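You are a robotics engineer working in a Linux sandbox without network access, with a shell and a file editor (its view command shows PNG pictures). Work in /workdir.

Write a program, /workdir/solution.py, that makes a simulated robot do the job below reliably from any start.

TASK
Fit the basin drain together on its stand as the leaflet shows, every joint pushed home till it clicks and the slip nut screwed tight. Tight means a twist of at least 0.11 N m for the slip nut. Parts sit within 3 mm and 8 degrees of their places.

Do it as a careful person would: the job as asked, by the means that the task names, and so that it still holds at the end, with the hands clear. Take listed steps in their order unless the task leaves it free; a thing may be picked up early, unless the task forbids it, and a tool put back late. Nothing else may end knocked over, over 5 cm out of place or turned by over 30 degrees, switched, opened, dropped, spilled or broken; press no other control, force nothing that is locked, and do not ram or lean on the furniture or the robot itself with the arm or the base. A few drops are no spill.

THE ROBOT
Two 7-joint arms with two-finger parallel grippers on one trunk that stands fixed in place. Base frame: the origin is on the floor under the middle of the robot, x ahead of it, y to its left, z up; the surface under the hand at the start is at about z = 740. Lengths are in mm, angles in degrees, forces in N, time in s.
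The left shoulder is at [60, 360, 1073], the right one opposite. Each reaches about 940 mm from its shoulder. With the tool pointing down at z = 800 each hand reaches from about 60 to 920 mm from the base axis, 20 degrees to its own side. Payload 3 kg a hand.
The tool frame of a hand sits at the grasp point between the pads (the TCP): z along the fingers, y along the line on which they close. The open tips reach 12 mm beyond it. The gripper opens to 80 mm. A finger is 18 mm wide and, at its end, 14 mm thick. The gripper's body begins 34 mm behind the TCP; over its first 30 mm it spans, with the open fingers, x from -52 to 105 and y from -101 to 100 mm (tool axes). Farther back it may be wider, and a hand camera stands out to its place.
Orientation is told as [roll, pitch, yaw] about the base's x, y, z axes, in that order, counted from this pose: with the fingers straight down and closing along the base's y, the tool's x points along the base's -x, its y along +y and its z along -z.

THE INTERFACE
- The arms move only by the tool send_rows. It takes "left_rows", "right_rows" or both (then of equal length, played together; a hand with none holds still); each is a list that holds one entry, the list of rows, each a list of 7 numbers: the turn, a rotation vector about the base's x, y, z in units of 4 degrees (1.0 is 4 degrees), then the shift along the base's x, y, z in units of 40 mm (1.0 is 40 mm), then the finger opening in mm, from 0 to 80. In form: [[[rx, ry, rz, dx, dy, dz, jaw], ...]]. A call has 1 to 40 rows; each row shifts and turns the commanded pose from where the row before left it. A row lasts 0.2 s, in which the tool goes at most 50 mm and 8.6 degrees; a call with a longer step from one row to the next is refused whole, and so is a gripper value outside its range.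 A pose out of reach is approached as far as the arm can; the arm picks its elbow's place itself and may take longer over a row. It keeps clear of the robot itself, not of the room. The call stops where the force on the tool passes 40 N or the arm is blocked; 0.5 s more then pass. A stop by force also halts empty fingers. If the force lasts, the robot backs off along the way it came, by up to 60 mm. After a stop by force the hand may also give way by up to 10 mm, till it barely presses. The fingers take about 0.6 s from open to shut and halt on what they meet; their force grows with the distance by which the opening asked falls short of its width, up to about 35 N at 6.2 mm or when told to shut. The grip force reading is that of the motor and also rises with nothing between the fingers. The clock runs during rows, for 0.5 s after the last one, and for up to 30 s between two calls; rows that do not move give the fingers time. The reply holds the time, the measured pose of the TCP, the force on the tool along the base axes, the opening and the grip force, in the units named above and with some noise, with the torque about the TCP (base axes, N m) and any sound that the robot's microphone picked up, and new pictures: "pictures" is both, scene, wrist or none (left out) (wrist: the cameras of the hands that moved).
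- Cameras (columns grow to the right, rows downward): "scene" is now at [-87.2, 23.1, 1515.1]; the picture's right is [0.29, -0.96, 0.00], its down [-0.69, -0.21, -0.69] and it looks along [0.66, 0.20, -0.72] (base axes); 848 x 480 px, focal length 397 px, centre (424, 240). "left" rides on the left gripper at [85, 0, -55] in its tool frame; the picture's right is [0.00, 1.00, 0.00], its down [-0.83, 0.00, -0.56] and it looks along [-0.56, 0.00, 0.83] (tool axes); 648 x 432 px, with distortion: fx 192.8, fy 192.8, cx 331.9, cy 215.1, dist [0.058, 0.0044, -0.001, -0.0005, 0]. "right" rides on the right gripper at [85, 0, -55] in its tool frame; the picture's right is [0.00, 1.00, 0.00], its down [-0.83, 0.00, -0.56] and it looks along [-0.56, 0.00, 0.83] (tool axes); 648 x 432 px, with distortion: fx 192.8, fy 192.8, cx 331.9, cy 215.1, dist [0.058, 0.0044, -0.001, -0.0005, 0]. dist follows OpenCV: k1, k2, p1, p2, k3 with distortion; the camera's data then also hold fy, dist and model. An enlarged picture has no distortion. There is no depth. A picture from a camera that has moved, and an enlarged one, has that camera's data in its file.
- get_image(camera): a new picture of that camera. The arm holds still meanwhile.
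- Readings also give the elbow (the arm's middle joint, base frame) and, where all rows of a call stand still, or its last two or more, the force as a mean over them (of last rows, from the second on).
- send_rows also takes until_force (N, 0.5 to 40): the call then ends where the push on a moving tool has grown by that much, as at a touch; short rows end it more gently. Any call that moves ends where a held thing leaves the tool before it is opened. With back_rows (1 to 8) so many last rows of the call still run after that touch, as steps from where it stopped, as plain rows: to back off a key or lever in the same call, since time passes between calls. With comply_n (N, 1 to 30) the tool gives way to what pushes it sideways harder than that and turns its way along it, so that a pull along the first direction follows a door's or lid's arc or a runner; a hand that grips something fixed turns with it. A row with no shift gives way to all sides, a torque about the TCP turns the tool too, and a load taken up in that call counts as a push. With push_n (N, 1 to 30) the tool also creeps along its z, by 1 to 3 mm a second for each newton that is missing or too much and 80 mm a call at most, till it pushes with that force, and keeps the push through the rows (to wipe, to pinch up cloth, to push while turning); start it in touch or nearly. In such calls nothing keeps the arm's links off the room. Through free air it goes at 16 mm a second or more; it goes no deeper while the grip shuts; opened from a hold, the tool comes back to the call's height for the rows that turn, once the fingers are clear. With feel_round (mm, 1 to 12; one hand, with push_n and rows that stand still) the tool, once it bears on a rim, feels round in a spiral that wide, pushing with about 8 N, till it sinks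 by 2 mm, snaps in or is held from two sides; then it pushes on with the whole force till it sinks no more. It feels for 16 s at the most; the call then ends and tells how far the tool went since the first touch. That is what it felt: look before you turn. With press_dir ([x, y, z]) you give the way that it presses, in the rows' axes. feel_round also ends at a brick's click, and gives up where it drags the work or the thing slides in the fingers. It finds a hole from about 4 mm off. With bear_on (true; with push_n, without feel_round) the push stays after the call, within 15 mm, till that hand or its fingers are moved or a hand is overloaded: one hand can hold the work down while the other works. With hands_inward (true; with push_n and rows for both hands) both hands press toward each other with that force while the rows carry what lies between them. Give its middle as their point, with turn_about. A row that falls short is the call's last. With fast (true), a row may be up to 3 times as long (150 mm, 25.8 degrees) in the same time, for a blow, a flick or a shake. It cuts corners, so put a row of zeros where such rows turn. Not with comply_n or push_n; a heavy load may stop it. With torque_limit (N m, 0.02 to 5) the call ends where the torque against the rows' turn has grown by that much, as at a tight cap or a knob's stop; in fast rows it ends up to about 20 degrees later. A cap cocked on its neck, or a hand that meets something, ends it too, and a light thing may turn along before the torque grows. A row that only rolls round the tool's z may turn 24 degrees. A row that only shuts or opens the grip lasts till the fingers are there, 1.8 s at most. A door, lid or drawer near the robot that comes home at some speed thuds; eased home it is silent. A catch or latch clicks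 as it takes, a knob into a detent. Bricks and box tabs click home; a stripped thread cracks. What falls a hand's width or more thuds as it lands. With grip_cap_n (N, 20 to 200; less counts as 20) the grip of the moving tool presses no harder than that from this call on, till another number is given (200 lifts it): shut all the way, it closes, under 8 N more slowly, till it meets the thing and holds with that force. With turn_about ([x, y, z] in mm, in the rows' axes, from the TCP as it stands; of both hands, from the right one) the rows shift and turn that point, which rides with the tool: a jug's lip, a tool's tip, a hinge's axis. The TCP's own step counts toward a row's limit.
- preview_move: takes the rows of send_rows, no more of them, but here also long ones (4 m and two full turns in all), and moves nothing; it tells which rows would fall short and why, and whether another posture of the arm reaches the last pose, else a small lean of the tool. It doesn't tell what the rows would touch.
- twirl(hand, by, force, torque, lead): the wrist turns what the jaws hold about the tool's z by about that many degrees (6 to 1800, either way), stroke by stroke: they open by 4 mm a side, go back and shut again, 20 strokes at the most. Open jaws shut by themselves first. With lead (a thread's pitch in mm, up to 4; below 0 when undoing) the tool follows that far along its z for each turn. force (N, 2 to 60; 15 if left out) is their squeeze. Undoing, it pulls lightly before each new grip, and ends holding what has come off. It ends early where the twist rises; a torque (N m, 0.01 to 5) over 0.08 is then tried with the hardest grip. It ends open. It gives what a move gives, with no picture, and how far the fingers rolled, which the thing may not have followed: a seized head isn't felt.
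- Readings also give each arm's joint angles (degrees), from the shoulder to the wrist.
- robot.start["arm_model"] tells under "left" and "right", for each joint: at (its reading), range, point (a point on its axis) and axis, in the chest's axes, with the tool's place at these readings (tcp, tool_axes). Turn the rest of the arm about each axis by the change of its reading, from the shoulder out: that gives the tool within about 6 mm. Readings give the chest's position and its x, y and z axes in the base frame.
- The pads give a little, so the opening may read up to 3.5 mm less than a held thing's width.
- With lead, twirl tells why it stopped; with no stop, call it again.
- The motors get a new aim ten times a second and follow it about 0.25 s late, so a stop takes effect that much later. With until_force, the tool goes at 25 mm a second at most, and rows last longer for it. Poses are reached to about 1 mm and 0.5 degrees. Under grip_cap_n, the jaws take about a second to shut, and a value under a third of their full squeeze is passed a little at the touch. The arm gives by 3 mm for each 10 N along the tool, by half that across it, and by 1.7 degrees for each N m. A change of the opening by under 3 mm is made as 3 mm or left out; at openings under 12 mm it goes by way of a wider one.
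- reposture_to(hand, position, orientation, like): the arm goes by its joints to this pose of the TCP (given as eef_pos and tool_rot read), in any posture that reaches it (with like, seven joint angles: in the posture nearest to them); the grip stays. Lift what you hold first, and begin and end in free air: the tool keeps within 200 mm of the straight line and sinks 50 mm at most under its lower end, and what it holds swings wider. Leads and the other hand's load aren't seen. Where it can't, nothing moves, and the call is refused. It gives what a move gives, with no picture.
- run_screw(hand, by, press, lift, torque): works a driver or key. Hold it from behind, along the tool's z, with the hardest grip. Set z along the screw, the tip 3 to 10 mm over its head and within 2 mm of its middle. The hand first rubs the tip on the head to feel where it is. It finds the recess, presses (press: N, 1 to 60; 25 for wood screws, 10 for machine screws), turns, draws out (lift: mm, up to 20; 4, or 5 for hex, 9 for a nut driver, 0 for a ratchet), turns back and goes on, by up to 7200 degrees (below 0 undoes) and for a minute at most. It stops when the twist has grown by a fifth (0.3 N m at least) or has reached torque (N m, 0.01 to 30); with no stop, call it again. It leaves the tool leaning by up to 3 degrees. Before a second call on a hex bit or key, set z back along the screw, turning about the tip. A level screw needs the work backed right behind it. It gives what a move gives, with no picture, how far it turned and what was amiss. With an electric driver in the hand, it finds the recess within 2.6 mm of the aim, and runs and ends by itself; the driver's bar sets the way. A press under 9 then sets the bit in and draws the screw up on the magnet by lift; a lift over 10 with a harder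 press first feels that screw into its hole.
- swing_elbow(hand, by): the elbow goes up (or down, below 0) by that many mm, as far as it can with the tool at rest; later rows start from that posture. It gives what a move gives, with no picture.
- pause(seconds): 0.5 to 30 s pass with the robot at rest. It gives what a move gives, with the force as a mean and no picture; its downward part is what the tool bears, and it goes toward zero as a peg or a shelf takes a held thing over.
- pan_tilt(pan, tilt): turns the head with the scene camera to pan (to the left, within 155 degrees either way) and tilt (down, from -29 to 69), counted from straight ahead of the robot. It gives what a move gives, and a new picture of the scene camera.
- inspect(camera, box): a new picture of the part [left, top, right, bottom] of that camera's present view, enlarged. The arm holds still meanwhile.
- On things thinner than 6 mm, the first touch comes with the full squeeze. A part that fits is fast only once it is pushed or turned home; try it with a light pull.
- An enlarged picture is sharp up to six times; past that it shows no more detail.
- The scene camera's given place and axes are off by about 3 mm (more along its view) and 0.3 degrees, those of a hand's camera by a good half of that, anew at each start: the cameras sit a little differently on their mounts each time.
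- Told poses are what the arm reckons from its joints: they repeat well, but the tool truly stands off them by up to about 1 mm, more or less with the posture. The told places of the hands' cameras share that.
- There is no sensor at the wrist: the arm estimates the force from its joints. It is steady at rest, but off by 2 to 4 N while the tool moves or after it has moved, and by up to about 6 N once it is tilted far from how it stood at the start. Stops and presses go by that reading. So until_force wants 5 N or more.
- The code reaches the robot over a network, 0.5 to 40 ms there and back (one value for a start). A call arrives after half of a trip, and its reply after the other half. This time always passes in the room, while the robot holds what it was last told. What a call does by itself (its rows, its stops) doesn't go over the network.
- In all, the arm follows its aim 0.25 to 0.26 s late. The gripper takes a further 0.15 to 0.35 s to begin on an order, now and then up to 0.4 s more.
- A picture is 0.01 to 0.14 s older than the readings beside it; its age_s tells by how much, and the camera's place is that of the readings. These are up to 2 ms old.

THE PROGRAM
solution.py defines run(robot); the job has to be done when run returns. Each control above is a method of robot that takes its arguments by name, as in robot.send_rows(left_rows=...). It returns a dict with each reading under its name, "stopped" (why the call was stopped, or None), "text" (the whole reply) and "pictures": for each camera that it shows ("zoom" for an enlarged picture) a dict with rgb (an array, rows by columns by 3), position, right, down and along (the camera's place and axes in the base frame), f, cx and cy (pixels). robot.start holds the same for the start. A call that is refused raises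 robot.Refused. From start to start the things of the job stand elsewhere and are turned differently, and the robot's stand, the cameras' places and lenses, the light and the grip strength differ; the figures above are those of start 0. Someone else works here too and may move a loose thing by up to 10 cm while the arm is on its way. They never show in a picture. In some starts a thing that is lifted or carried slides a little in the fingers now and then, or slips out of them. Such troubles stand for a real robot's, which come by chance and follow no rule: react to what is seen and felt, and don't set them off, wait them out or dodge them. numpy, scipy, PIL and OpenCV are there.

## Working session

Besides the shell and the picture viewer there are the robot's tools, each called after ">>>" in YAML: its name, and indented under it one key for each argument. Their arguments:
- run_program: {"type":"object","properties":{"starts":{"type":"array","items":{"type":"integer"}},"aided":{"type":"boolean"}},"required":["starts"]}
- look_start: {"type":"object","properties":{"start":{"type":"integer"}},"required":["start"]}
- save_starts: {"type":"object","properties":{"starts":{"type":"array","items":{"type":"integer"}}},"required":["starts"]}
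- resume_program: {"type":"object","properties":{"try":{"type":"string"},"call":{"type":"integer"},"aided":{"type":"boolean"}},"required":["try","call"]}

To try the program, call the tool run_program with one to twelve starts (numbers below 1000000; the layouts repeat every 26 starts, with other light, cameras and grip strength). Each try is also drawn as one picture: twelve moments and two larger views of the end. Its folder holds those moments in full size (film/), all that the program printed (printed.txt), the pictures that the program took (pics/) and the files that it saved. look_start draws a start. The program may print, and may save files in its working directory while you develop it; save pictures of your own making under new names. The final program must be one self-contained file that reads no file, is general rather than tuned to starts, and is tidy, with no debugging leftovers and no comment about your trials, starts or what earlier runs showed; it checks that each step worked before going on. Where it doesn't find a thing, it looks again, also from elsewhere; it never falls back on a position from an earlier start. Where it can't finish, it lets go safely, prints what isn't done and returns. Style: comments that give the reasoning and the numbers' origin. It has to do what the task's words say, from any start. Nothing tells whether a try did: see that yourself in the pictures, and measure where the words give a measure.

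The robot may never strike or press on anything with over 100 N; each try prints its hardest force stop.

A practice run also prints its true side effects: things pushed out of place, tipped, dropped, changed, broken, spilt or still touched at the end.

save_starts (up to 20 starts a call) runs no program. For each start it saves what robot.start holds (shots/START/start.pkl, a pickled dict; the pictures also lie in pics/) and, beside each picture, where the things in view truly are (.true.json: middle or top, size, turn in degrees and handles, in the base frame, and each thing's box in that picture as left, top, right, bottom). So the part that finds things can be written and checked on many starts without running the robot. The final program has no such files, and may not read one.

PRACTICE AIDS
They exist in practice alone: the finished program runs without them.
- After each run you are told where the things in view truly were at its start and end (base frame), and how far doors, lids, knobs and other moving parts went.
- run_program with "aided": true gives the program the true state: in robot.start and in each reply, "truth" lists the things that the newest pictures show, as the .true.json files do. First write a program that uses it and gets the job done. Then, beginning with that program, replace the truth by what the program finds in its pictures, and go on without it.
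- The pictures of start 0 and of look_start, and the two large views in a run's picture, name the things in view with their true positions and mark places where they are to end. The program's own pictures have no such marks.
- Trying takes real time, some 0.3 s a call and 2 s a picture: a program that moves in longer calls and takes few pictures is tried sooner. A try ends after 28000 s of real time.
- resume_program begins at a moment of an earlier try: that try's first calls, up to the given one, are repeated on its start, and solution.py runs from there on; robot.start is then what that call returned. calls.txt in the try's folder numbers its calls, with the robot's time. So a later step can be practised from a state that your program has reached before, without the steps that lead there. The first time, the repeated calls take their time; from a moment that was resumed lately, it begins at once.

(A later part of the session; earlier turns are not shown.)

```bash
cd /workdir/dev; cat d_plan.py
```

```text
# --------------------------------------------------------------------------------------- planning

class Joint:
    """A part's seat in the stand's frame, the way it goes there, onto what, and how far it is from first touch to home."""

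    def __init__(self, seat, way, onto, depth=SOCKET, clicks=True):
        self.seat, self.way, self.onto, self.depth, self.clicks, self.level = seat, way, onto, depth, clicks, way[2] == 0

    def mouth(self, part):
        """The point of the joint's axis at which the part's leading end first touches."""
        return self.seat[:3, 3] + self.way * ((part.skin @ self.seat[:3, :3].T @ self.way).max() - self.depth)


# In the leaflet's order.  Each seat follows from the one before, the parts' lengths and the depth of a socket.
JOINTS = {
    'medium pipe': Joint(shift([0, 0, 67]), -EZ, 'stand'),
    'tee': Joint(shift([0, 0, 142]), -EZ, 'medium pipe'),
    'long pipe': Joint(shift([94, 0, 149.2]) @ turn(EY, 90), -EX, 'tee'),
    'trap': Joint(shift([126, 0, 149.2]), -EX, 'long pipe'),
    'adapter': Joint(shift([243, 0, 109.1]), -EZ, 'trap'),
    'tailpiece': Joint(shift([243, 0, 170]), -EZ, 'adapter', 40, clicks=False),
    'slip nut': Joint(shift([243, 0, 190]), -EZ, 'tailpiece', 22, clicks=False),  # from there it falls onto the thread
    'short pipe': Joint(shift([0, 0, 208]), -EZ, 'tee'),
    'cap': Joint(shift([0, 0, 221]), -EZ, 'short pipe', 16),
}
NUT_LOOSE = shift([243, 0, 150])  # where the nut comes to rest on the thread
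NUT_PITCH, NUT_TRAVEL = 2.2, 6.5  # it seats after three turns
NUT_AHEAD, NUT_OPEN = 7.0, 64.0   # the nut's axis lies that far beyond the TCP; the opening clears its ribs by 4.5 mm
STAND_OFF = 22.0  # between two parts while the hand looks at their joint
HOVER = 85.0      # the hand looks at a part from this far back: there its camera's axis meets the fingers'
LEAN = 100.0      # how far from straight down the fingers may point
SECOND_GRASP = 2.5  # what putting a part down in between costs; 1 is about a joint at the end of its range
SLACK = 2.5       # what a plan may be off when its part has been measured again
BACK_OFF = 50.0   # then the fingers are clear of what they let go


def backed(T, by):
    return T @ shift(-by * EZ)


def open_for(width):
    return min(80.0, width + 20.0)


def balls_at(T, balls):
    return np.concatenate([place(T, balls[:, :3]), np.broadcast_to(balls[:, 3:], (len(T), len(balls), 1))], 2)


class Balls:
    """An arm in one posture, as a thing in the other's way."""

    def __init__(self, balls):
        self.middles, self.radii = balls[:, :3], balls[:, 3]

    def skin(self):
        return np.vstack([self.middles - self.radii[:, None], self.middles + self.radii[:, None]])

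    def distance(self, P):
        return (cdist(P, self.middles) - self.radii).min(1)


class Room:
    """What an arm must keep clear of: things (Shape or Balls), the wall on the left, and the bench.

    slack: how much of the room wanted may be given up.
    """

    def __init__(self, things, wall=np.inf, slack=0.0, floor=BENCH_Z):
        self.wall, self.slack, self.floor = wall, slack, floor - slack
        self.things = [(thing, skin.min(0), skin.max(0)) for thing in things for skin in [thing.skin()]]

    def clearance(self, balls):
        """For n sets of balls (n x m x 4), the room that each has; what is over 30 mm is not told apart."""
        P, r = balls[..., :3].reshape(-1, 3), balls[..., 3].ravel()
        room = np.minimum(self.wall - P[:, 1] - r, 30)
        lowest, highest = np.ascontiguousarray(P.T - r - 30), np.ascontiguousarray(P.T + r + 30)
        for thing, low, high in self.things:
            near = np.flatnonzero((lowest < high[:, None]).all(0) & (highest > low[:, None]).all(0))
            room[near] = np.minimum(room[near], thing.distance(P[near]) - r[near])
        room = np.minimum(room + self.slack, 5 * (P[:, 2] - r - self.floor))  # the bench's height is surer than the rest
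        return room.reshape(balls.shape[:2]).min(1)

    def around(self, T, balls):
        """The room that the balls have when carried to each of the poses T; in batches, to spare the memory."""
        return np.concatenate([self.clearance(balls_at(some, balls)) for some in np.array_split(T, 1 + len(T) // 100)])


class Grasps:
    """All ways to hold a part, as the tool's poses in its frame, and the widths.

    Grasps of one kind differ only by a spin or a reversal that leaves the part looking the same.
    """

    def __init__(self, part):
        # The pads' middle is 4 mm beyond the TCP.  The trap has only one hold, and lies far out: it needs more choice.
        step, backs = (7.5, (4, 9)) if part is PARTS['trap'] else (15, (3,))
        steps = np.arange(0, 360, step)
        poses, widths, touches, alone = [], [], [], Room([part.shape], floor=-np.inf)
        for point, axis, width in part.holds:
            y = square_to(axis)[0]
            first = pose(np.column_stack([np.cross(y, axis), y, axis]), point)
            tools = np.array([first @ turn(EZ, a) for a in steps])[:, None] @ np.array([turn(EY, a) for a in steps])
            tools = np.array([backed(tools, back) for back in backs]).reshape(-1, 4, 4)
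            for back, opening in ((0, width + 2), (0, open_for(width)), (20, open_for(width)), (40, open_for(width))):
                tools = tools[alone.around(backed(tools, back), hand_balls(opening)) > 0]
            poses.append(tools)
            widths += [width] * len(tools)
            line = point + np.outer(np.arange(-15.5, 16), axis)
            line = place(inv(tools), line[part.shape.distance(line + (width / 2 - 1) * y) < 0])
            touches.append((np.abs(line[..., ::2] - [0, 4]) < 9).all(2).sum(1))
        self.poses, self.widths = np.concatenate(poses), np.array(widths)
        self.risks = 1.5 * ramp(np.concatenate(touches), 13, 8)  # a pad that touches along less than 13 mm may lose the part
        self.kinds = np.arange(len(self.poses))
        self.alike = np.eye(4)[None]
        if part.is_round:
            traits = self.poses[:, 2] * (np.sign(self.poses[:, 2, 3:]) if part.reversible else 1)
            self.kinds = np.unique(np.round(traits, 2) + 0.0, axis=0, return_inverse=True)[1].ravel()
            self.alike = np.array([turn(EZ, a) @ end for a in steps for end in [UPRIGHT, UPSIDE_DOWN][:1 + part.reversible]])

    def by_kind(self, costs):
        """The least cost of each kind, along the last axis."""
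        best = np.full((self.kinds.max() + 1, *costs.shape[:-1]), np.inf)
        np.minimum.at(best, self.kinds, costs.T)
        return best.T

    def over_bench(self, T):
        """Which grasps the bench itself allows on the part at T."""
        tools = T @ self.poses
        return (Room([]).around(tools, hand_balls(open_for(self.widths.min()))) > 0) & (-tools[:, 2, 2] > np.cos(np.radians(LEAN)))


@functools.cache
def grasps_of(name):
    return Grasps(PARTS[name])


@functools.cache
def load_balls(part):
    """Points on the part, some 10 mm apart at the least."""
    skin = part.skin[np.unique(np.round(part.skin / 14), axis=0, return_index=True)[1]]
    return np.hstack([skin, np.zeros((len(skin), 1))])


def rate(arm, room, stations):
    """The cost of n ways of doing a thing (inf: can't be done), and the arm's posture at the first station of each.

    stations: the tool's poses (n x 4 x 4) and its balls, for each place that the hand goes through
    in straight moves.
    """
    down = -stations[0][0][:, 2, 2]
    costs, postures = np.full(len(down), np.inf), np.zeros((len(down), 7))
    live = np.flatnonzero(down > np.cos(np.radians(LEAN)))
    gaps = np.full(len(down), 30.0)
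    for tools, balls in stations[::-1]:
        if len(live):
            gaps[live] = np.minimum(gaps[live], room.around(tools[live], balls))
            live = live[gaps[live] > 0]
    strain, Q = np.zeros(len(down)), None
    for tools, _ in stations:
        if not len(live):
            return costs, postures
        first = Q is None
        Q, reached = arm.solve(tools[live], Q)
        if first:
            postures[live] = Q
        gaps[live] = np.minimum(gaps[live], room.clearance(arm.balls(Q)[1]))
        strain[live] = np.maximum(strain[live], arm.strain(Q)[0])
        good = reached & (gaps[live] > 0)
        live, Q = live[good], Q[good]
    whims = (stations[0][0][:, :3, :3] * arm.whim).sum((1, 2))
    costs[live] = (strain + 1.5 * np.exp(-gaps.clip(0) / 5) + 0.6 * (1 - down) + whims)[live]
    return costs, postures


def pick_stations(tools, width):
    """Looking, coming in, and lifted; putting a part down is the same backwards."""
    wide = hand_balls(open_for(width))
    return [(backed(tools, HOVER), wide), (backed(tools, HOVER / 2), wide), (tools, wide), (moved(tools, 40 * EZ), hand_balls(width))]


def fit_stations(tools, width, way, depth):
    """Looking at the joint, half way, home, let go and backed off."""
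    shut, loose = hand_balls(width - 1), hand_balls(width + 14)
    far = -(depth + STAND_OFF) * way
    return [(moved(tools, far), shut), (moved(tools, far / 2), shut), (tools, shut), (tools, loose),
            (backed(tools, BACK_OFF / 2), loose), (backed(tools, BACK_OFF), loose)]


def rate_grasps(arm, room, grasps, places, stations, tried=True):
    """rate() for the grasps of a part (columns) at each of some places (rows)."""
    costs, postures = np.full((len(places), len(grasps.poses)), np.inf), np.zeros((len(places), len(grasps.poses), 7))
    for width in np.unique(grasps.widths):
        these = (grasps.widths == width) & tried
        tools = places[:, None] @ grasps.poses[these]
        found = rate(arm, room, stations(tools.reshape(-1, 4, 4), width))
        costs[:, these], postures[:, these] = found[0].reshape(tools.shape[:2]), found[1].reshape(*tools.shape[:2], 7)
    return costs + grasps.risks, postures


def spare_places(room, part, front):
    """For each of the part's rests, poses to put it down in: at the clearest spot of each strip of the bench."""
    spots = []
    for y in np.arange(-220, room.wall - 200, 150):
        grid = np.mgrid[front + part.size:800:15, y:y + 150:15, 0:1].reshape(3, -1).T
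        free = np.min([shape.distance(grid + (BENCH_Z + 20) * EZ) for shape, _, _ in room.things], axis=0)
        spots.append(grid[(np.minimum(free, part.size + 80) - 0.12 * grid[:, 0]).argmax()])  # near is better than far
    for lies in part.lies(30):
        places = np.array([moved(lie, spot) for spot in spots for lie in lies])
        yield places[room.around(moved(places, 8 * EZ), load_balls(part)) > 15]


def via_bench(arms, rooms, name, front, before, after):
    """Ways to put the part down and take it anew: the places, and for each hand the cost by place and kind of grasp.

    before, after: for each hand and kind of grasp, the cost up to the put-down, and from the new pick on.
    """
    part, grasps = PARTS[name], grasps_of(name)

    def at_places(hand, places, flat, elsewhere):
        """For some 30 of the kinds, spread over the cheaper ones: what they cost at each place, and elsewhere."""
        kinds = np.unique(grasps.kinds[flat & np.isfinite(elsewhere[grasps.kinds])])
        kinds = kinds[np.argsort(elsewhere[kinds])][:90]
        tried = flat & np.isin(grasps.kinds, kinds[::1 + len(kinds) // 35])
        return grasps.by_kind(rate_grasps(arms[hand], rooms[hand], grasps, places, pick_stations, tried)[0]) + elsewhere

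    found, costs = [], {hand: [] for hand in arms}
    for rest, places in zip(part.rests, spare_places(rooms['left'], part, front)):
        flat = grasps.over_bench(rest)
        if any(np.isfinite(before[hand][grasps.kinds[flat]]).any() for hand in arms):
            onward = np.min([at_places(hand, places, flat, after[hand]).min(1) for hand in arms], axis=0)
            onward += SECOND_GRASP + (part.is_round and abs(rest[2, 2]) < 0.9)  # on its side it may roll
            found.append(places[np.isfinite(onward)])
            for hand in arms:
                costs[hand].append(at_places(hand, found[-1], flat, before[hand]) + onward[np.isfinite(onward), None])
    nowhere = np.full((1, grasps.kinds.max() + 1), np.inf)
    return np.concatenate(found + [UPRIGHT[None]]), {hand: np.vstack(costs[hand] + [nowhere]) for hand in arms}


def plan_pick(arms, rooms, name, T, fit_costs, front):
    """Chooses how to take the part that lies at T: (hand, grasp, posture at the hover, poses to put it down in).

    fit_costs tells for each hand what it costs to fit the part in each kind of grasp.  Where no
    grasp serves both for taking and for fitting, the part is put down another way in between.
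    """
    grasps = grasps_of(name)
    picks, postures = {}, {}
    for hand, arm in arms.items():
        (picks[hand],), (postures[hand],) = rate_grasps(arm, rooms[hand], grasps, T[None], pick_stations)
    takes = {hand: grasps.by_kind(picks[hand]) for hand in arms}

    def by_way_of_bench(after):
        places, costs = via_bench(arms, rooms, name, front, takes, after)
        return [(table.min(), hand, kind, places[np.argsort(table[:, kind])[:min(6, np.isfinite(table[:, kind]).sum())]])
                for hand, table in costs.items() for kind in [table.min(0).argmin()]]

    plans = [(costs.min(), hand, costs.argmin(), None) for hand in arms for costs in [takes[hand] + fit_costs[hand]]]
    if min(plan[0] for plan in plans) > SECOND_GRASP:
        plans += by_way_of_bench(fit_costs)
    if min(plan[0] for plan in plans) == np.inf:  # twice, then: the first time just to bring other grasps within reach
        anyhow = grasps.by_kind(np.where(grasps.over_bench(T), 0, np.inf))
        later = via_bench(arms, rooms, name, front, dict.fromkeys(arms, anyhow), fit_costs)[1]
        plans += by_way_of_bench({hand: later[hand].min(0) for hand in arms})
    cost, hand, kind, places = min(plans, key=lambda plan: plan[0])
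    index = np.where(grasps.kinds == kind, picks[hand], np.inf).argmin()
    return None if np.isinf(cost) else (hand, index, postures[hand][index], places)


def plan_strokes(arms, rooms, centre):
    """Chooses how to turn the nut about the point centre: (hand, first pose of the tool, arc, posture at the hover).

    The tailpiece stands 65 mm proud of the nut, and the gripper's body begins 34 mm behind the
    pads.  So the hand can't come from above and roll: it comes from the side and swings round.
    """
    tools = np.array([shift(centre) @ turn(EZ, a) @ pose(TOOL_DOWN) @ turn(EY, lean) @ shift(-NUT_AHEAD * EZ)
                      for lean in (-82, -74, -66, 66, 74, 82) for a in np.arange(0, 360, 7.5)])
    balls, plans = hand_balls(NUT_OPEN), []
    for hand, arm in arms.items():
        for arc in (90, 75, 60, 45, 30):
            swung = [turn(EZ, -a, centre) @ tools for a in range(0, arc + 1, 15)]
            path = [backed(tools, HOVER), backed(tools, HOVER / 2), *swung, *(moved(T, -NUT_TRAVEL * EZ) for T in swung[::-1])]
            costs, postures = rate(arm, rooms[hand], [(T, balls) for T in path])
            plans.append((costs.min() + 120 / arc, hand, tools[costs.argmin()], arc, postures[costs.argmin()]))
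    cost, *plan = min(plans, key=lambda plan: plan[0])
    return None if np.isinf(cost) else plan


def plan_drag(arms, rooms, T, front):
    """Chooses how to draw the trap at T nearer: (hand, the tool's pose in the trap's frame, the pull, posture at the hover).

    The shut fingers, 29 mm across, rest between the legs of its U, 17 mm above their axes.
    """
    trap, side = PARTS['trap'], np.sign(T[2, 1])
    holds = np.array([shift([84, 17 * side, -60]) @ pose(np.column_stack([-end * EZ * side, end * EX, -side * EY])) @ turn(EY, lean)
                      @ shift(-13 * EZ) for end in (-1, 1) for lean in (-30, -15, 0, 15, 30)])
    plans = [(np.inf,)]
    for pull in (turn(EZ, angle)[:3, 0] * -by for angle in (-60, -30, 0, 30, 60) for by in (40, 70)):
        swept = np.array([moved(T, share * pull + 8 * EZ) for share in (0.5, 1.0)])
        for hand, arm in arms.items():
            if rooms[hand].around(swept, load_balls(trap)).min() > 8 and place(swept[1], trap.middle[None])[0, 0] > front + 50:
                path = [backed(T @ holds, HOVER), T @ holds, moved(T @ holds, pull)]
                costs, postures = rate(arm, rooms[hand], [(tools, hand_balls(0)) for tools in path])
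                plans.append((costs.min() + pull[0] / 30, hand, holds[costs.argmin()], pull, postures[costs.argmin()]))
    cost, *plan = min(plans, key=lambda plan: plan[0])
    return None if np.isinf(cost) else plan


def find_route(arm, room, start, goal, balls):
    """Postures that lead from start to goal by straight moves of the joints, or None.  balls: the hand and its load."""
    def sweep(Q):
        tools, links = arm.balls(Q)
        return tools[:, :3, 3], np.minimum(room.clearance(links), room.around(tools, balls))

    ends, spare = sweep(np.array([start, goal]))

    def is_free(a, b):
        spots, gaps = sweep(np.linspace(a, b, 3 + int(np.abs(b - a).max() / 1.5)))
        # The room wanted, but near either end only what is there.
        return (gaps >= np.minimum((spare - 2 + wanted / 120 * cdist(spots, ends)).min(1), wanted)).all()

    def ways_out(q):
        """Postures that the arm gets to freely from q, each with a cost; straight up is cheapest."""
        T = arm.chain(q[None])[0][0]
        out = (T[:3, 3] - arm.points[0]) * [1, 1, 0]
        up = EZ - 0.3 * ramp(norm(out), 600, 720) * unit(out)  # a hand that is far out also has to come nearer
        steps = [by * up for by in (50, 110, 200)]
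        steps += [by * way + height * up for way in (-T[:3, 2], -EX, EX, -EY, EY) for by, height in ((70, 70), (160, 30))]
        postures = arm.solve(np.array([moved(T, step) for step in steps]), q)[0]
        return [(0, q)] + [(step[2] + 3 * norm(step[:2]), p) for step, p in zip(steps, postures) if is_free(q, p)]

    scatter = np.random.default_rng(0)
    for wanted in (18, 8):
        if is_free(start, goal):
            return [goal]
        lasts = ways_out(goal)
        pairs = sorted(((h + k, a, b) for h, a in ways_out(start) for k, b in lasts), key=lambda pair: pair[0])
        for _, a, b in pairs:
            if is_free(a, b):
                return [a, b, goal]
        for _ in range(150):
            _, a, b = pairs[scatter.integers(len(pairs))]
            detour = np.clip((a + b) / 2 + scatter.normal(0, 20, 7) - 15 * np.eye(7)[1], *arm.limits.T)  # the shoulder raised
            if is_free(a, detour) and is_free(detour, b):
                return [a, detour, b, goal]
    return None
```

```bash
cd /workdir/dev; sed -n 1,375p e_job.py
```

```text
# ------------------------------------------------------------------------------------------ robot

class Trouble(Exception):
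    """A step did not work out; the job takes a fresh look and tries again."""


HANDS = ('left', 'right')
PARKED = {'left': (450, 480, 1170), 'right': (450, -330, 1150)}  # there neither arm hides the bench from the head


def other(hand):
    return HANDS[hand == 'left']


class Load:
    """A part in a hand: hold is its pose in the tool frame, width the one at which it is gripped."""

    def __init__(self, hand, name, hold, width):
        self.hand, self.name, self.hold, self.width, self.part = hand, name, hold, width, PARTS[name]

    def balls(self):
        return balls_at(self.hold[None], load_balls(self.part))[0]


class Body:
    """The robot's calls, in terms of poses."""

    def __init__(self, robot):
        self.robot, self.now = robot, dict(robot.start)
        chest = pose(np.array(self.now['chest axes']).T, self.now['chest position'])
        self.arms = {hand: Arm(self.now['arm_model'][hand], chest) for hand in HANDS}
        self.lenses = dict(self.now['pictures'])
        self.mounts = {hand: inv(self.tool(hand)) @ self.camera_pose(hand) for hand in HANDS}
        self.jaws = {hand: 80.0 for hand in HANDS}
        self.load = None
        self.heard = ''  # the sounds since this was last emptied

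    def camera_pose(self, camera):
        lens = self.lenses[camera]
        return pose(np.array([lens['right'], lens['down'], lens['along']]).T, lens['position'])

    def tool(self, hand):
        R = Rotation.from_euler('xyz', self.now[hand + '_tool_rot'], degrees=True).as_matrix()
        return pose(R @ TOOL_DOWN, self.now[hand + '_eef_pos'])

    def joints(self, hand):
        return np.array(self.now[hand + '_joint angles'], float)

    def width(self, hand):
        return float(self.now[hand + '_grip_width'])

    def carries(self, hand):
        return self.load is not None and self.load.hand == hand

    def carried(self):
        """The pose of the part that is being carried."""
        return self.tool(self.load.hand) @ self.load.hold

    def hand_balls(self, hand):
        return np.vstack([hand_balls(self.width(hand))] + ([self.load.balls()] if self.carries(hand) else []))

    def balls(self, hand, Q=None):
        """The arm, its hand and its load as balls, as they stand or in each of the postures Q."""
        tools, links = self.arms[hand].balls(self.joints(hand)[None] if Q is None else Q)
        return np.concatenate([links, balls_at(tools, self.hand_balls(hand))], 1)

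    def call(self, control, **arguments):
        try:
            reply = getattr(self.robot, control)(**arguments)
        except self.robot.Refused as refusal:
            raise Trouble(f'{control} was refused: {refusal}') from None
        self.now.update(reply)
        self.heard += ''.join(line for line in reply['text'].splitlines() if line.startswith('heard'))
        if self.load and self.width(self.load.hand) < self.load.width - 12:
            self.load = None
            raise Trouble('the part slipped out of the fingers')
        return reply

    def rows(self, hand, count, turn_by=np.zeros(3), shift_by=np.zeros(3), **options):
        row = [*map(float, turn_by / 4 / count), *map(float, shift_by / 40 / count), float(self.jaws[hand])]
        return self.call('send_rows', **{hand + '_rows': [[row] * count]}, pictures='none', **options)

    def move(self, hand, T, pace=20.0, about=np.zeros(3), **options):
        """Straight to the pose T, by pace mm or 6 degrees a row; tells why the move was stopped, if it was.

        about: the point of the tool frame that goes straight while the tool turns.
        """
        tool = self.tool(hand)
        shift_by, turn_by = gap(tool @ shift(about), T @ shift(about))
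        count = int(np.clip(np.ceil(max(norm(shift_by) / pace, norm(turn_by) / 6)), 1, 40))
        if about.any():
            options['turn_about'] = (tool[:3, :3] @ about).tolist()
        return self.rows(hand, count, turn_by, shift_by, **options)['stopped']

    def aim(self, hand, T, within=0.6, tries=2):
        """Takes out what is left after a move, which ends up to 1 mm and 0.5 degrees off; a degree counts as 2 mm."""
        for _ in range(tries):
            shift_by, turn_by = gap(self.tool(hand), T)
            if max(norm(shift_by), 2 * norm(turn_by)) > within:
                self.move(hand, T)

    def set_jaws(self, hand, opening):
        if opening > 0 and self.carries(hand):
            self.load = None
        if opening != self.jaws[hand]:
            self.jaws[hand] = opening
            self.rows(hand, 1)

    def grip(self, hand, width):
        self.set_jaws(hand, 0)
        if not -5 < self.width(hand) - width < 2:  # the pads give by up to 3.5 mm
            raise Trouble('the fingers did not close on the part')

    def press(self, hand, way, force, count, **options):
        """An arm that presses down also thrusts outward, by 0.3 of the force; leaning the way inward by 0.15 takes that out."""
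        outward = unit((self.tool(hand)[:3, 3] - self.arms[hand].points[0]) * [1, 1, 0])
        self.rows(hand, count, push_n=force, press_dir=unit(way + 0.15 * way[2] * outward).tolist(), **options)

    def swing(self, hand, q):
        """To the posture q, in pieces short enough for the arm to go straight in its joints."""
        start = self.joints(hand)
        change = np.abs(q - start)
        for posture in np.linspace(start, q, 2 + int(change[:6].max() / 50))[1:] if change.max() > 3.5 else ():
            T = self.arms[hand].chain(posture[None])[0][0]
            R = T[:3, :3] @ TOOL_DOWN
            angles = [heading(R[2, :0:-1]), -float(np.degrees(np.arcsin(np.clip(R[2, 0], -1, 1)))), heading(R[:, 0])]
            reply = self.call('reposture_to', hand=hand, position=T[:3, 3].tolist(), orientation=angles, like=posture.tolist())
            if reply['stopped']:
                raise Trouble(reply['stopped'])

    def enlarge(self, camera, low, high):
        """The enlarged picture of what lies between two directions (right, down; per unit of depth)."""
        lens = self.lenses[camera]
        size = lens['rgb'].shape[1::-1]
        low, high = (np.clip(np.array([lens['cx'], lens['cy']]) + lens['f'] * np.array(d), 0, size) for d in (low, high))
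        if (high - low).min() < 20:
            raise Trouble('the camera does not see that place')
        return self.call('inspect', camera=camera, box=[int(c) for c in (*low, *high)])['pictures']['zoom']

    def look(self, hand, P, margin):
        """A view of the hand's camera that holds the points P with margin mm round them."""
        q = place(inv(self.tool(hand) @ self.mounts[hand]), P)
        depth = np.maximum(q[:, 2:], 30)
        picture = self.enlarge(hand, ((q[:, :2] - margin) / depth).min(0), ((q[:, :2] + margin) / depth).max(0))
        return View([picture], hand_shape(self.width(hand) + 1).at(self.tool(hand)))

    def overview(self):
        """The work area from the head, in two enlarged halves: about 0.9 mm a pixel."""
        if norm(np.subtract(self.now['head pan, tilt'], (0, 42))) > 1:
            self.lenses['scene'] = self.call('pan_tilt', pan=0, tilt=42)['pictures']['scene']
        return View([self.enlarge('scene', (left, -0.18), (left + 0.665, 0.196)) for left in (-0.82, -0.34)])


# -------------------------------------------------------------------------------------- workplace

FOUND, SURE = 0.38, 0.5  # merits: what counts as having seen a part, and as leaving no doubt
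WORK_AREA = (480, -320, 1150, 830)  # of the bench, as (x, y, x, y)
LOOKOUTS = (('left', 230), ('left', 540), ('right', -90))  # each hand sees a strip of it 440 mm wide
# The surest first: what is found is left out of the picture when the next is sought.
SEARCH_ORDER = ('medium pipe', 'long pipe', 'short pipe', 'cap', 'trap', 'stand', 'tee', 'adapter', 'leaflet', 'slip nut', 'tailpiece')


class Workplace(Body):
    """Knows what stands where, and moves the arms round it."""

    def __init__(self, robot):
        super().__init__(robot)
        self.parts = dict(PARTS)  # the stand's entry grows by what is fitted
        self.at = {}              # the poses of the stand, the leaflet and the loose parts
        self.fitted = {}          # the fitted parts' poses in the stand's frame
        self.rough = set()        # what only the head has seen: its camera is off by up to 15 mm on the bench
        self.bias = np.zeros(3)   # that error, as far as the hands' cameras have shown it
        self.wall = self.front = self.stand_home = None

    def attach(self, name, seat):
        self.fitted[name] = seat
        self.parts['stand'] = make_stand(self.assembly())

    def assembly(self, *but):
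        return sum((PARTS[name].shape.at(T) for name, T in self.fitted.items() if name not in but), Shape())

    def shapes(self, *but):
        return [self.parts[name].shape.at(T) for name, T in self.at.items() if name not in but]

    def others(self, *but):
        return sum(self.shapes(*but), Shape())

    def room(self, hand, *but, also=(), slack=0.0):
        clutter = Shape().box([450, -900, BENCH_Z], [1200, -330, BENCH_Z + 100])  # somebody else's things lie there
        return Room([*self.shapes(*but), *also, clutter, Balls(self.balls(other(hand))[0])], self.wall or np.inf, slack)

    def travel(self, hand, q):
        route = find_route(self.arms[hand], self.room(hand), self.joints(hand), q, self.hand_balls(hand))
        if route is None:
            raise Trouble('no free way for the arm')
        for posture in route:
            self.swing(hand, posture)

    def park(self, hand, spot=None):
        """Takes the arm out of the head's view; but a load stays low over the bench, in case it should slip."""
        T = self.tool(hand)
        if self.wall is None and T[1, 3] > 600:  # it may start between two studs of the wall: straight out of there first
            self.move(hand, moved(T, (600 - T[1, 3]) * EY))
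        if not self.carries(hand):
            return self.travel(hand, self.arms[hand].solve(pose(TOOL_DOWN, spot or PARKED[hand])[None])[0][0])
        side = self.wall - 190 if hand == 'left' else -210
        tools = np.array([pose(R, (self.front + x, side, z)) for R in (T[:3, :3], TOOL_DOWN) for x in (120, 170) for z in range(860, 1100, 40)])
        costs, postures = rate(self.arms[hand], self.room(hand, slack=-15), [(tools, self.hand_balls(hand))])
        if np.isfinite(costs).any():
            self.travel(hand, postures[(costs + tools[:, 2, 3] / 100).argmin()])

    def find(self, view, name, area, least):
        """Searches the area for the thing, and takes it down if it shows with that merit."""
        if name != 'leaflet':  # only that stands beyond the hands' reach
            area = (*area[:2], min(area[2], 1000), area[3])
        T, merit = search(view, self.parts[name], self.others(name), area)
        if merit >= least:
            self.at[name] = T
            self.rough.add(name)

    def survey(self):
        """Parks the arms and finds every thing afresh, as somebody may have moved it; with a load, only the stand."""
        for hand in HANDS:
            self.park(hand)
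        view = self.overview()
        view.eye += self.bias
        names = ['stand'] if self.load else [name for name in SEARCH_ORDER if name not in self.fitted]
        merits = dict.fromkeys(names, 0.0)
        for name in filter(self.at.__contains__, names):
            seen, merits[name] = confirm(view, self.parts[name], self.at[name], self.others(name), reach=9.0)
            if merits[name] >= SURE and (name in self.rough or norm(gap(self.at[name], seen)[0]) > 8):
                self.at[name] = seen
                self.rough.add(name)
        for name, merit in merits.items():
            if merit < SURE:  # it keeps its old place unless it shows better elsewhere: it may just be hidden
                self.find(view, name, WORK_AREA, max(FOUND, merit + 0.1))
        if self.wall is None:
            self.wall = wall_line(view, self.others())
            self.front = self.others().skin()[:, 0].min(initial=600)
        for hand, y in LOOKOUTS:
            missing = [name for name in names if name not in self.at]
            if missing and not self.carries(hand):
                self.park(hand, (600, y, 1120))
                area = (WORK_AREA[0], y - 220, WORK_AREA[2], y + 220)
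                view = self.look(hand, np.array([[x, side, BENCH_Z] for x in (520, 950) for side in area[1::2]]), 30)
                for name in missing:
                    self.find(view, name, area, FOUND)
                self.park(hand)
        self.need('stand', 'leaflet')
        if self.stand_home is None:
            self.stand_home = self.at['stand']

    def need(self, *names):
        for name in names:
            if name not in self.at:
                raise Trouble(f'the {name} is nowhere to be seen')

    def note(self, name, T):
        """Takes down a pose seen by a hand.  What the head got wrong here, it got wrong for the neighbours too."""
        error = gap(self.at[name], T)[0] * [1, 1, 0]
        if name in self.rough and norm(error) < 18:
            self.bias += error
            self.wall += error[1]
            for neighbour in self.rough:
                self.at[neighbour] = moved(self.at[neighbour], error)
        self.rough.discard(name)
        self.at[name] = T

    def see_part(self, hand, name):
        """Refines the pose of a part on the bench with the hand's camera."""
        part, was = PARTS[name], self.at[name]
        x, y, _ = place(was, part.middle[None])[0]
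        view = self.look(hand, place(was, part.skin), 22)
        T, merit = search(view, part, self.others(name), (x - 25, y - 25, x + 26, y + 26), expected=was)
        if merit < FOUND:
            del self.at[name]
            raise Trouble(f'the {name} is not where it was')
        self.note(name, part.nearest(T, was))

    def see_stand(self, hand, near, margin=50, turned=1.0):
        """Refines the stand's pose with the hand's camera, by what lies round the points near (in its frame).

        turned: by how many degrees its heading may be off.
        """
        T = self.at['stand']
        T = shift([*T[:2, 3], BENCH_Z]) @ turn(EZ, heading(T[:3, 0]))
        view = self.look(hand, place(T, near), margin)
        others = self.others('stand') + (self.load.part.shape.at(self.carried()) if self.load else Shape())
        reach = 14.0 if 'stand' in self.rough else 7.0
        T, edges = settle(view, self.parts['stand'].shape, T, (10, 10, 2, 0.1, 0.1, turned), others, reach, pivot=place(T, near).mean(0))
        if edges < 0.4:
            raise Trouble('the stand is not where it was')
        self.note('stand', T)
        return view

    def see_joint(self, hand, name):
        """Where the part has to go, going by what it is fitted onto: the parts sit up to 2 degrees askew in each other."""
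        joint = JOINTS[name]
        if name == 'tee':  # it stays as it is turned, and half a degree is 2 mm at the trap's far end
            self.see_stand(hand, PARTS['stand'].shape.skin(), 10)
        view = self.see_stand(hand, place(joint.seat, PARTS[name].skin), turned=0.01 if name == 'tee' else 1.0)
        stand = self.at['stand']
        if joint.onto == 'stand':
            return stand @ joint.seat
        mouth, was = place(stand, joint.mouth(PARTS[name])[None]), stand @ self.fitted[joint.onto]
        others = self.others('stand') + self.assembly(joint.onto).at(stand) + PARTS[name].shape.at(self.carried())
        T = settle(view, PARTS[joint.onto].shape, was, (1.2, 1.2, 1.2, 2, 2, 2), others, 3.0, pivot=mouth[0])[0]
        way, tilt = stand[:3, :3] @ joint.way, gap(was, T)[1]
        tilt -= way * (tilt @ way)
        # The joint's play takes up the first degree, so that the errors don't add up along the drain.
        return moved(turn(unit(tilt), max(norm(tilt) - 1, 0), mouth[0]) @ stand @ joint.seat, (place(T @ inv(was), mouth) - mouth)[0])

    def see_hold(self):
        """Refines the load's pose in the hand, and tells whether it has shifted.

        Between flat pads a part can slide and swivel, but hardly move across them.
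        """
        load, tool = self.load, self.tool(self.load.hand)
        view = self.look(load.hand, place(self.carried(), load.part.skin), 15)

        def in_sight(T):
            return view.outline(load.part.shape.at(T), Shape())

        def fit(hold, reach):
            """Far from the old hold it has to fit better; and it gains nothing by showing little of the part."""
            T, edges = settle(view, load.part.shape, tool @ hold, (5, 2, 5, 1.5, 6, 3), Shape(), reach, tool[:3, :3], tool[:3, 3])
            edges *= min(len(in_sight(T)[0]) / (0.8 * len(in_sight(self.carried())[0]) + 1), 1)
            return edges - 0.04 * (reach > 2) - 0.002 * norm(gap(self.carried(), T)[1]), edges, T

        creases, guesses = view.creases(tool[:3, 3]), []
        slides = np.mgrid[-24:25:3.0, 0:1, -24:25:3.0].reshape(3, -1).T
        for angle in range(-60, 61, 4):
            hold = turn(EY, angle) @ load.hold
            P, across = in_sight(tool @ hold)
            if len(P):
                scores = view.along_creases(creases, P[::2], across[::2], slides @ tool[:3, :3].T) * np.sqrt(len(P))
                guesses.append((scores.max(), moved(hold, slides[scores.argmax()])))
        guesses.sort(key=lambda guess: -guess[0])
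        # The old hold is tried with a short reach too: with a long one, the rim of a socket behind may draw it.
        fits = [fit(load.hold, 2), fit(load.hold, 6)] + [fit(hold, 6) for _, hold in guesses[:4]]
        _, edges, T = max(fits, key=lambda result: result[0])
        if edges < 0.4:
            raise Trouble(f'the {load.name} is not in the fingers as it was')
        shift_by, turn_by = gap(self.carried(), T)
        load.hold = inv(tool) @ load.part.nearest(T, self.carried())
        return norm(shift_by) > 3 or norm(turn_by) > 2


# -------------------------------------------------------------------------------------------- job

class Job(Workplace):
    def __init__(self, robot):
        super().__init__(robot)
        self.retreats = {}  # for a hand that is in among things, the pose from which it came
        self.cleared = set()  # the parts that have been moved out of the way

    def approach(self, hand, T):
        """From the hover to a pose next to things: slowly, so that a touch ends the move gently."""
        self.move(hand, backed(T, HOVER - 15))
        self.retreats[hand] = self.tool(hand)
        if self.move(hand, T, until_force=14):
            raise Trouble('the hand met something on its way')
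        self.aim(hand, T, 1.0)

    def let_go(self, hand):
        self.set_jaws(hand, min(80.0, self.width(hand) + 16))
        self.move(hand, backed(self.tool(hand), BACK_OFF))
        self.retreats.pop(hand, None)

    def back_away(self):
        """Brings the hands out from among things; a carried part stays in its hand."""
        for hand in sorted(self.retreats, reverse=True):
            if not self.carries(hand) and self.jaws[hand] == 0 and self.width(hand) > 10:
```

```bash
cd /workdir/dev; sed -n 376,730p e_job.py
```

```text
                self.set_jaws(hand, min(80.0, self.width(hand) + 16))
            self.move(hand, self.retreats.pop(hand), pace=8)

    # ---- taking a part

    def stand_places(self, name):
        """Where the stand may be for this joint, with a cost.  For a level one it can be drawn toward the right arm, and back."""
        stand = self.at['stand']
        places = [(stand, 0.0)]
        feet = np.mgrid[-70:276:23, -65:66:26, 15:16].reshape(3, -1).T
        for angle in (0, -25, -50) if JOINTS[name].level else ():
            for by in (35, 70):
                T = moved(stand, (stand @ turn(EZ, angle))[:3, 0] * by)
                if self.others('stand', name).distance(place(T, feet)).min() < 8:
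                    break
                places.append((T, 0.5 + by / 100))
        return places

    def rate_fits(self, hand, name, rate_at):
        """For each place of the stand: that place, and what rate_at(arm, room, seat, stations) says with its cost added."""
        joint = JOINTS[name]
        for stand, extra in self.stand_places(name) if hand == 'right' or not joint.level else ():  # the left one holds the stand
            room = self.room(hand, name, 'stand', also=[self.parts['stand'].shape.at(stand)], slack=SLACK if self.load else 0.0)
            stations = functools.partial(fit_stations, way=stand[:3, :3] @ joint.way, depth=joint.depth)
            costs, *rest = rate_at(self.arms[hand], room, stand @ joint.seat, stations)
            yield stand, costs + extra, *rest

    def fit_costs(self, hand, name):
        """What it costs that hand to fit the part, for each kind of grasp."""
        grasps = grasps_of(name)
        rated = self.rate_fits(hand, name, lambda arm, room, seat, stations: rate_grasps(arm, room, grasps, seat[None], stations))
        return grasps.by_kind(np.min([np.full(len(grasps.poses), np.inf)] + [costs[0] for _, costs, _ in rated], axis=0))

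    def plan(self, name, to_fit=True):
        costs = {hand: self.fit_costs(hand, name) if to_fit else np.zeros(grasps_of(name).kinds.max() + 1) for hand in HANDS}
        return plan_pick(self.arms, {hand: self.room(hand, name) for hand in HANDS}, name, self.at[name], costs, self.front)

    def make_way(self, name):
        """Where no grasp serves: clears away the nearest loose part if those are to blame, else draws the trap nearer."""
        loose = {part: self.at.pop(part) for part in list(self.at) if part in JOINTS and part != name}
        blocked = self.plan(name) is not None
        self.at.update(loose)
        if blocked:
            ends = place(np.array([self.at[name], self.at['stand'] @ JOINTS[name].seat]), PARTS[name].middle[None])[:, 0]
            for part in sorted(loose, key=lambda part: PARTS[part].shape.at(loose[part]).distance(ends).min()):
                if part not in self.cleared and self.plan(part, to_fit=False):
                    self.cleared.add(part)
                    self.take(part, to_fit=False)
                    return self.put_down()
        plan = name == 'trap' and plan_drag(self.arms, {hand: self.room(hand, name) for hand in HANDS}, self.at[name], self.front)
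        if not plan:
            raise Trouble(f'no way to take the {name}')
        hand, hold, pull, posture = plan
        self.set_jaws(hand, 0)
        self.travel(hand, posture)
        self.see_part(hand, name)
        self.move(hand, backed(self.at[name] @ hold, 25))
        self.retreats[hand] = moved(self.tool(hand), 30 * EZ)
        self.move(hand, moved(self.at[name] @ hold, -8 * EZ), pace=2, until_force=5)
        self.press(hand, -EZ, 5, 20, shift_by=pull)
        self.retreats[hand] = moved(self.tool(hand), 60 * EZ)
        self.at[name] = moved(self.at[name], pull)
        self.back_away()
        self.survey()

    def take(self, name, to_fit=True):
        """Picks the part up.  Where that grasp doesn't serve to fit it, gives the poses to put it down in."""
        grasps = grasps_of(name)
        for _ in range(5):
            self.need(name)
            plan = self.plan(name, to_fit)
            if plan is None:
                self.make_way(name)
                continue
            hand, index, posture, places = plan
            width = grasps.widths[index]
            self.park(other(hand))
            self.set_jaws(hand, open_for(width))
            self.travel(hand, posture)
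            self.see_part(hand, name)
            tool = self.at[name] @ grasps.poses[index]
            shift_by, turn_by = gap(self.tool(hand), backed(tool, HOVER))
            costs = rate(self.arms[hand], self.room(hand, name, slack=SLACK), pick_stations(tool[None], width))[0]
            if norm(shift_by) < 25 and norm(turn_by) < 12 and np.isfinite(costs[0]):
                break
        else:
            raise Trouble(f'no settled way to take the {name}')
        self.approach(hand, tool)
        self.grip(hand, width)
        self.load = Load(hand, name, inv(self.tool(hand)) @ self.at.pop(name), width)
        del self.retreats[hand]
        self.move(hand, moved(self.tool(hand), 40 * EZ), pace=10)
        self.see_hold()
        return places

    def put_down(self, places=None):
        """Sets the load down in the first of the poses that the arm manages well, or wherever there is room."""
        load, hand = self.load, self.load.hand
        room = self.room(hand, slack=SLACK)
        anywhere = places is None
        if anywhere:
            places = np.concatenate(list(spare_places(room, load.part, self.front)))
        alike = grasps_of(load.name).alike
        tools = (places[:, None] @ alike).reshape(-1, 4, 4) @ inv(load.hold)
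        costs, postures = rate(self.arms[hand], room, pick_stations(moved(tools, (8 if anywhere else 2) * EZ), load.width)[::-1])
        costs += np.repeat(np.linspace(0, 1.5, len(places)), len(alike))
        if not np.isfinite(costs).any():
            if anywhere:
                raise Trouble(f'no place to put the {load.name} down')
            return self.put_down()
        goal = tools[costs.argmin()] @ load.hold
        self.travel(hand, postures[costs.argmin()])
        self.see_hold()
        tool = load.part.nearest(goal, self.carried()) @ inv(load.hold)
        self.move(hand, moved(tool, 12 * EZ), pace=10)
        self.move(hand, moved(tool, -4 * EZ), pace=2, until_force=5)
        self.at[load.name] = goal
        self.let_go(hand)
        self.park(hand)

    # ---- fitting it

    def steady_stand(self, stand, keep_clear):
        """The left hand takes the tee, as the stand slides at 5 N, and draws the stand to the pose given."""
        grasps, tee = grasps_of('tee'), self.fitted['tee']
        drawn = gap(self.at['stand'], stand)[0] * [1, 1, 0]
        room = self.room('left', also=[Balls(balls - [*drawn, -10]) for balls in keep_clear])
        costs, postures = rate_grasps(self.arms['left'], room, grasps, (self.at['stand'] @ tee)[None],
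                                      lambda tools, width: pick_stations(tools, width)[:3])
        index = (costs[0] + np.abs(grasps.poses[:, 2, 3] - 7.2) / 60).argmin()  # best at the height of the push
        if np.isinf(costs[0, index]):
            raise Trouble('no way to hold the stand')
        self.set_jaws('left', open_for(grasps.widths[index]))
        self.travel('left', postures[0, index])
        self.see_stand('left', place(tee, PARTS['tee'].skin))
        self.approach('left', self.at['stand'] @ tee @ grasps.poses[index])
        self.grip('left', grasps.widths[index])
        self.draw_stand(drawn)

    def draw_stand(self, by):
        """Slides the stand, which the left hand holds."""
        if norm(by) > 20:
            was = self.tool('left')
            self.move('left', moved(was, by * [1, 1, 0]), pace=5, until_force=20)
            by = gap(was, self.tool('left'))[0] * [1, 1, 0]
            self.at['stand'], self.retreats['left'] = moved(self.at['stand'], by), moved(self.retreats['left'], by)

    def vantage(self, tool, posture):
        """A posture near the tool's pose from which its camera sees the joint past the load and the fingers."""
        load, hand = self.load, self.load.hand
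        stand, seated = self.parts['stand'].shape.at(self.at['stand']), load.part.shape.at(self.at['stand'] @ JOINTS[load.name].seat)
        steps = np.array([tool[:3, :3] @ [0, side, -back] + up * EZ
                          for back in (0, 70, 140) for side in (0, -60, 60, -110, 110) for up in (0, 50)])
        tools = moved(np.tile(tool, (len(steps), 1, 1)), steps)
        postures, free = self.arms[hand].solve(tools, posture)
        room = self.room(hand)
        free &= room.clearance(self.arms[hand].balls(postures)[1]) > 0
        for share in (0.25, 0.5, 0.75, 1.0):  # the way from there to the joint is straight
            free &= room.around(moved(tools, (share - 1) * steps), self.hand_balls(hand)) > 8

        def in_sight(i):
            camera = tools[i] @ self.mounts[hand]
            P = stand.outline(camera[:3, 3])[0]
            P = P[seated.distance(P) < 35]
            q = place(inv(camera), P)
            screen = (hand_shape(load.width) + load.part.shape.at(load.hold)).at(tools[i]) + self.others('stand')
            seen = (np.abs(q[:, :2]) < q[:, 2:] * [1.3, 0.9]).all(1) & ~screen.hides(P, camera[:3, 3])
            return seen.mean() - (norm(steps[i]) + 3 * steps[i] @ self.arms[hand].whim[0]) / 600

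        return postures[max(np.flatnonzero(free), key=in_sight, default=0)]

    def bring(self):
        """Carries the load to where its hand sees the joint; False if it can't be fitted as it is held."""
        load, hand = self.load, self.load.hand

        def rate_at(arm, room, seat, stations):
            path = stations(seat @ grasps_of(load.name).alike @ inv(load.hold), load.width)
            return *rate(arm, room, path), np.array([tools for tools, _ in path])

        options = [(costs.min(), stand, postures[costs.argmin()], paths[:, costs.argmin()])
                   for stand, costs, postures, paths in self.rate_fits(hand, load.name, rate_at)]
        cost, stand, posture, path = min(options, key=lambda option: option[0], default=(np.inf, None, None, None))
        if np.isinf(cost):
            return False
        if JOINTS[load.name].level:
            self.park(hand)
            self.steady_stand(stand, self.balls(hand, self.arms[hand].solve(path, posture)[0]))
        self.travel(hand, self.vantage(path[0], posture))
        return True

    def line_up(self):
        """Sees joint and load with one camera held one way, so that its errors cancel; gives the tool's pose at home, and the way."""
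        load, joint = self.load, JOINTS[self.load.name]
        seat = self.see_joint(load.hand, load.name)
        way = (seat @ inv(joint.seat))[:3, :3] @ joint.way

        def home():
            return load.part.nearest(seat, self.carried()) @ inv(load.hold)

        for _ in range(3):
            self.move(load.hand, moved(home(), -(joint.depth + STAND_OFF) * way), pace=12)
            if not self.see_hold():
                return home(), way
        raise Trouble(f'the {load.name} does not keep still in the fingers')

    def dip(self, hand, home, way, depth):
        """Feels for the way in by light touches, which drag nothing sideways; tells whether it was found.

        A joint takes a part that is up to 0.9 mm off.  The spots lie 1.1 mm apart, like a sunflower's seeds.
        """
        across = np.array(square_to(way))
        for k in range(24):
            aim = moved(home, 0.62 * np.sqrt(k) * np.array([np.cos(2.4 * k), np.sin(2.4 * k)]) @ across)
            self.move(hand, moved(aim, -(depth + 4) * way), pace=5)
            self.aim(hand, moved(aim, -(depth + 4) * way), 0.8 if k else 0.5)
            self.move(hand, moved(aim, 2 * way), pace=0.8, until_force=6)  # faster, and the lag would add 10 N
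            if gap(self.tool(hand), home)[0] @ way < depth - 5:
                return True
        return False

    def click(self, way):
        """Pushes till the joint clicks and stays so; tells whether it did."""
        load, hand = self.load, self.load.hand

        def is_fast():
            return self.heard.rfind('snap') > self.heard.rfind('pop')

        for attempt in range(3):
            if attempt:  # let go, the part finds the socket's line; and taken higher, the fingertips can't be what bears
                self.set_jaws(hand, self.width(hand) + 8)
                self.move(hand, moved(self.tool(hand), -2 * way))
                self.grip(hand, load.width)
                self.load, load.hold = load, inv(self.tool(hand)) @ moved(self.tool(hand) @ load.hold, 2 * way)
            for force in (18, 30, 30):  # a joint takes up to 25 N, and friction some more
                if not is_fast():
                    self.press(hand, way, force, 8)
            if attempt and not is_fast():
                self.rows(hand, 4, shift_by=2 * way)  # up to 7 N more
            self.press(hand, way, 5, 8)  # else the arm would spring forward when the fingers open
            if is_fast():
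                return True
        return False

    def push_home(self):
        load, hand, joint = self.load, self.load.hand, JOINTS[self.load.name]
        home, way = self.line_up()

        def short_by():
            return gap(self.tool(hand), home)[0] @ way

        self.retreats[hand], self.heard = self.tool(hand), ''
        if not self.dip(hand, home, way, joint.depth):
            raise Trouble(f'the {load.name} found no way in')
        self.retreats[hand] = moved(self.tool(hand), (short_by() - joint.depth - STAND_OFF) * way)
        for _ in range(5) if load.name == 'tee' and 'snap' not in self.heard else ():
            astray = gap(self.tool(hand), home)[1][2]
            if abs(astray) > 0.2:
                self.move(hand, turn(EZ, astray, self.carried()[:3, 3]) @ self.tool(hand))
        if load.name == 'tailpiece':
            self.press(hand, way, 8, 10)
        if not (self.click(way) if joint.clicks else load.name == 'slip nut' or short_by() < 4):
            raise Trouble(f'the {load.name} did not go home')
        self.attach(load.name, NUT_LOOSE if load.name == 'slip nut' else joint.seat)
        self.let_go(hand)
        if joint.level:
            self.park(hand)
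            self.draw_stand(gap(self.at['stand'], self.stand_home)[0])
            self.let_go('left')

    def fit(self, name):
        for _ in range(4):
            places = None if self.load else self.take(name)
            if places is None and self.bring():
                return self.push_home()
            self.put_down(places)
        raise Trouble(f'no grasp serves to fit the {name}')

    # ---- screwing the nut down

    def see_nut(self, hand):
        """Refines the stand's pose, and tells how far the nut has gone down the thread."""
        nut = PARTS['slip nut']
        view = self.see_stand(hand, place(NUT_LOOSE, nut.skin))
        rest = make_stand(self.assembly('slip nut')).shape.at(self.at['stand'])
        fits = [settle(view, nut.shape, self.at['stand'] @ NUT_LOOSE @ shift(-down * EZ), (0.5, 0.5, 5, 0.3, 0.3, 0.1), rest, 4.0)
                for down in (0, NUT_TRAVEL / 2, NUT_TRAVEL)]
        T, edges = max(fits, key=lambda result: result[1])
        if edges < 0.4:
            raise Trouble('the slip nut is not on its thread')
        self.attach('slip nut', shift([*NUT_LOOSE[:2, 3], (inv(self.at['stand']) @ T)[2, 3]]))
        return NUT_LOOSE[2, 3] - self.fitted['slip nut'][2, 3]

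    def tighten(self):
        def centre():  # high on the nut: the adapter's collar below is just as wide
            return place(self.at['stand'] @ NUT_LOOSE, np.zeros((1, 3)))[0] * [1, 1, 0] + (BENCH_Z + NUT_LOOSE[2, 3] + 14) * EZ

        stand = make_stand(self.assembly('slip nut')).shape.at(self.at['stand'])
        plan = plan_strokes(self.arms, {hand: self.room(hand, 'stand', also=[stand]) for hand in HANDS}, centre())
        if plan is None:
            raise Trouble('no way to turn the slip nut')
        hand, first, arc, posture = plan
        axis, was = NUT_AHEAD * EZ, centre()
        self.set_jaws(hand, 72)
        self.travel(hand, posture)
        down = float(np.clip(self.see_nut(hand), 0, NUT_TRAVEL))
        first = moved(first, centre() - was)
        self.approach(hand, moved(first, -down * EZ))
        turned, stalls = 0.0, 0
        while stalls < 2 and turned < 360 * NUT_TRAVEL / NUT_PITCH + 540:
            self.grip(hand, 54)
            start = self.tool(hand)
            # The torque's reading wanders by up to 0.3 N m, so a rise of 0.4 N m is at least the 0.11 asked.
            # It counts only where it stops two strokes running at their outset.
            stopped = self.move(hand, turn(EZ, -arc, place(start, axis[None])[0]) @ start, about=axis, torque_limit=0.4)
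            angle = norm(gap(start, self.tool(hand))[1])
            turned, stalls = turned + angle, stalls + 1 if stopped and angle < 12 else 0
            self.set_jaws(hand, NUT_OPEN)
            self.move(hand, moved(first, -min(down + NUT_PITCH * turned / 360, NUT_TRAVEL) * EZ), about=axis)
        self.back_away()
        if stalls < 2 or self.see_nut(hand) < NUT_TRAVEL - 2.5:
            raise Trouble('the slip nut did not come tight')

    # ---- the whole

    def persist(self, step, tries=8):
        """Does a step after a fresh look at the bench, again if need be; gives what stands in its way, or None."""
        chance = np.random.default_rng(0)
        for failures in range(tries):
            for arm in self.arms.values():  # one failure may be bad luck; after two, other grasps and views are tried
                arm.whim = chance.normal(0, 0.35, (3, 3)) * (failures > 1)
            try:
                self.back_away()
                self.survey()
                return step()
            except Trouble as trouble:
                last = trouble
        return last


def run(robot):
    job = Job(robot)
    steps = {f'fit the {name}': functools.partial(job.fit, name) for name in JOINTS}
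    steps = list(steps.items())
    steps.insert(list(JOINTS).index('slip nut') + 1, ('tighten the slip nut', job.tighten))
    for done, (_, step) in enumerate(steps):
        trouble = job.persist(step)
        if trouble:
            print(f'Stopped, as {trouble}.  Not done:', '; '.join(words for words, _ in steps[done:]))
            break
    job.persist(lambda: job.load and job.put_down(), tries=2)
```

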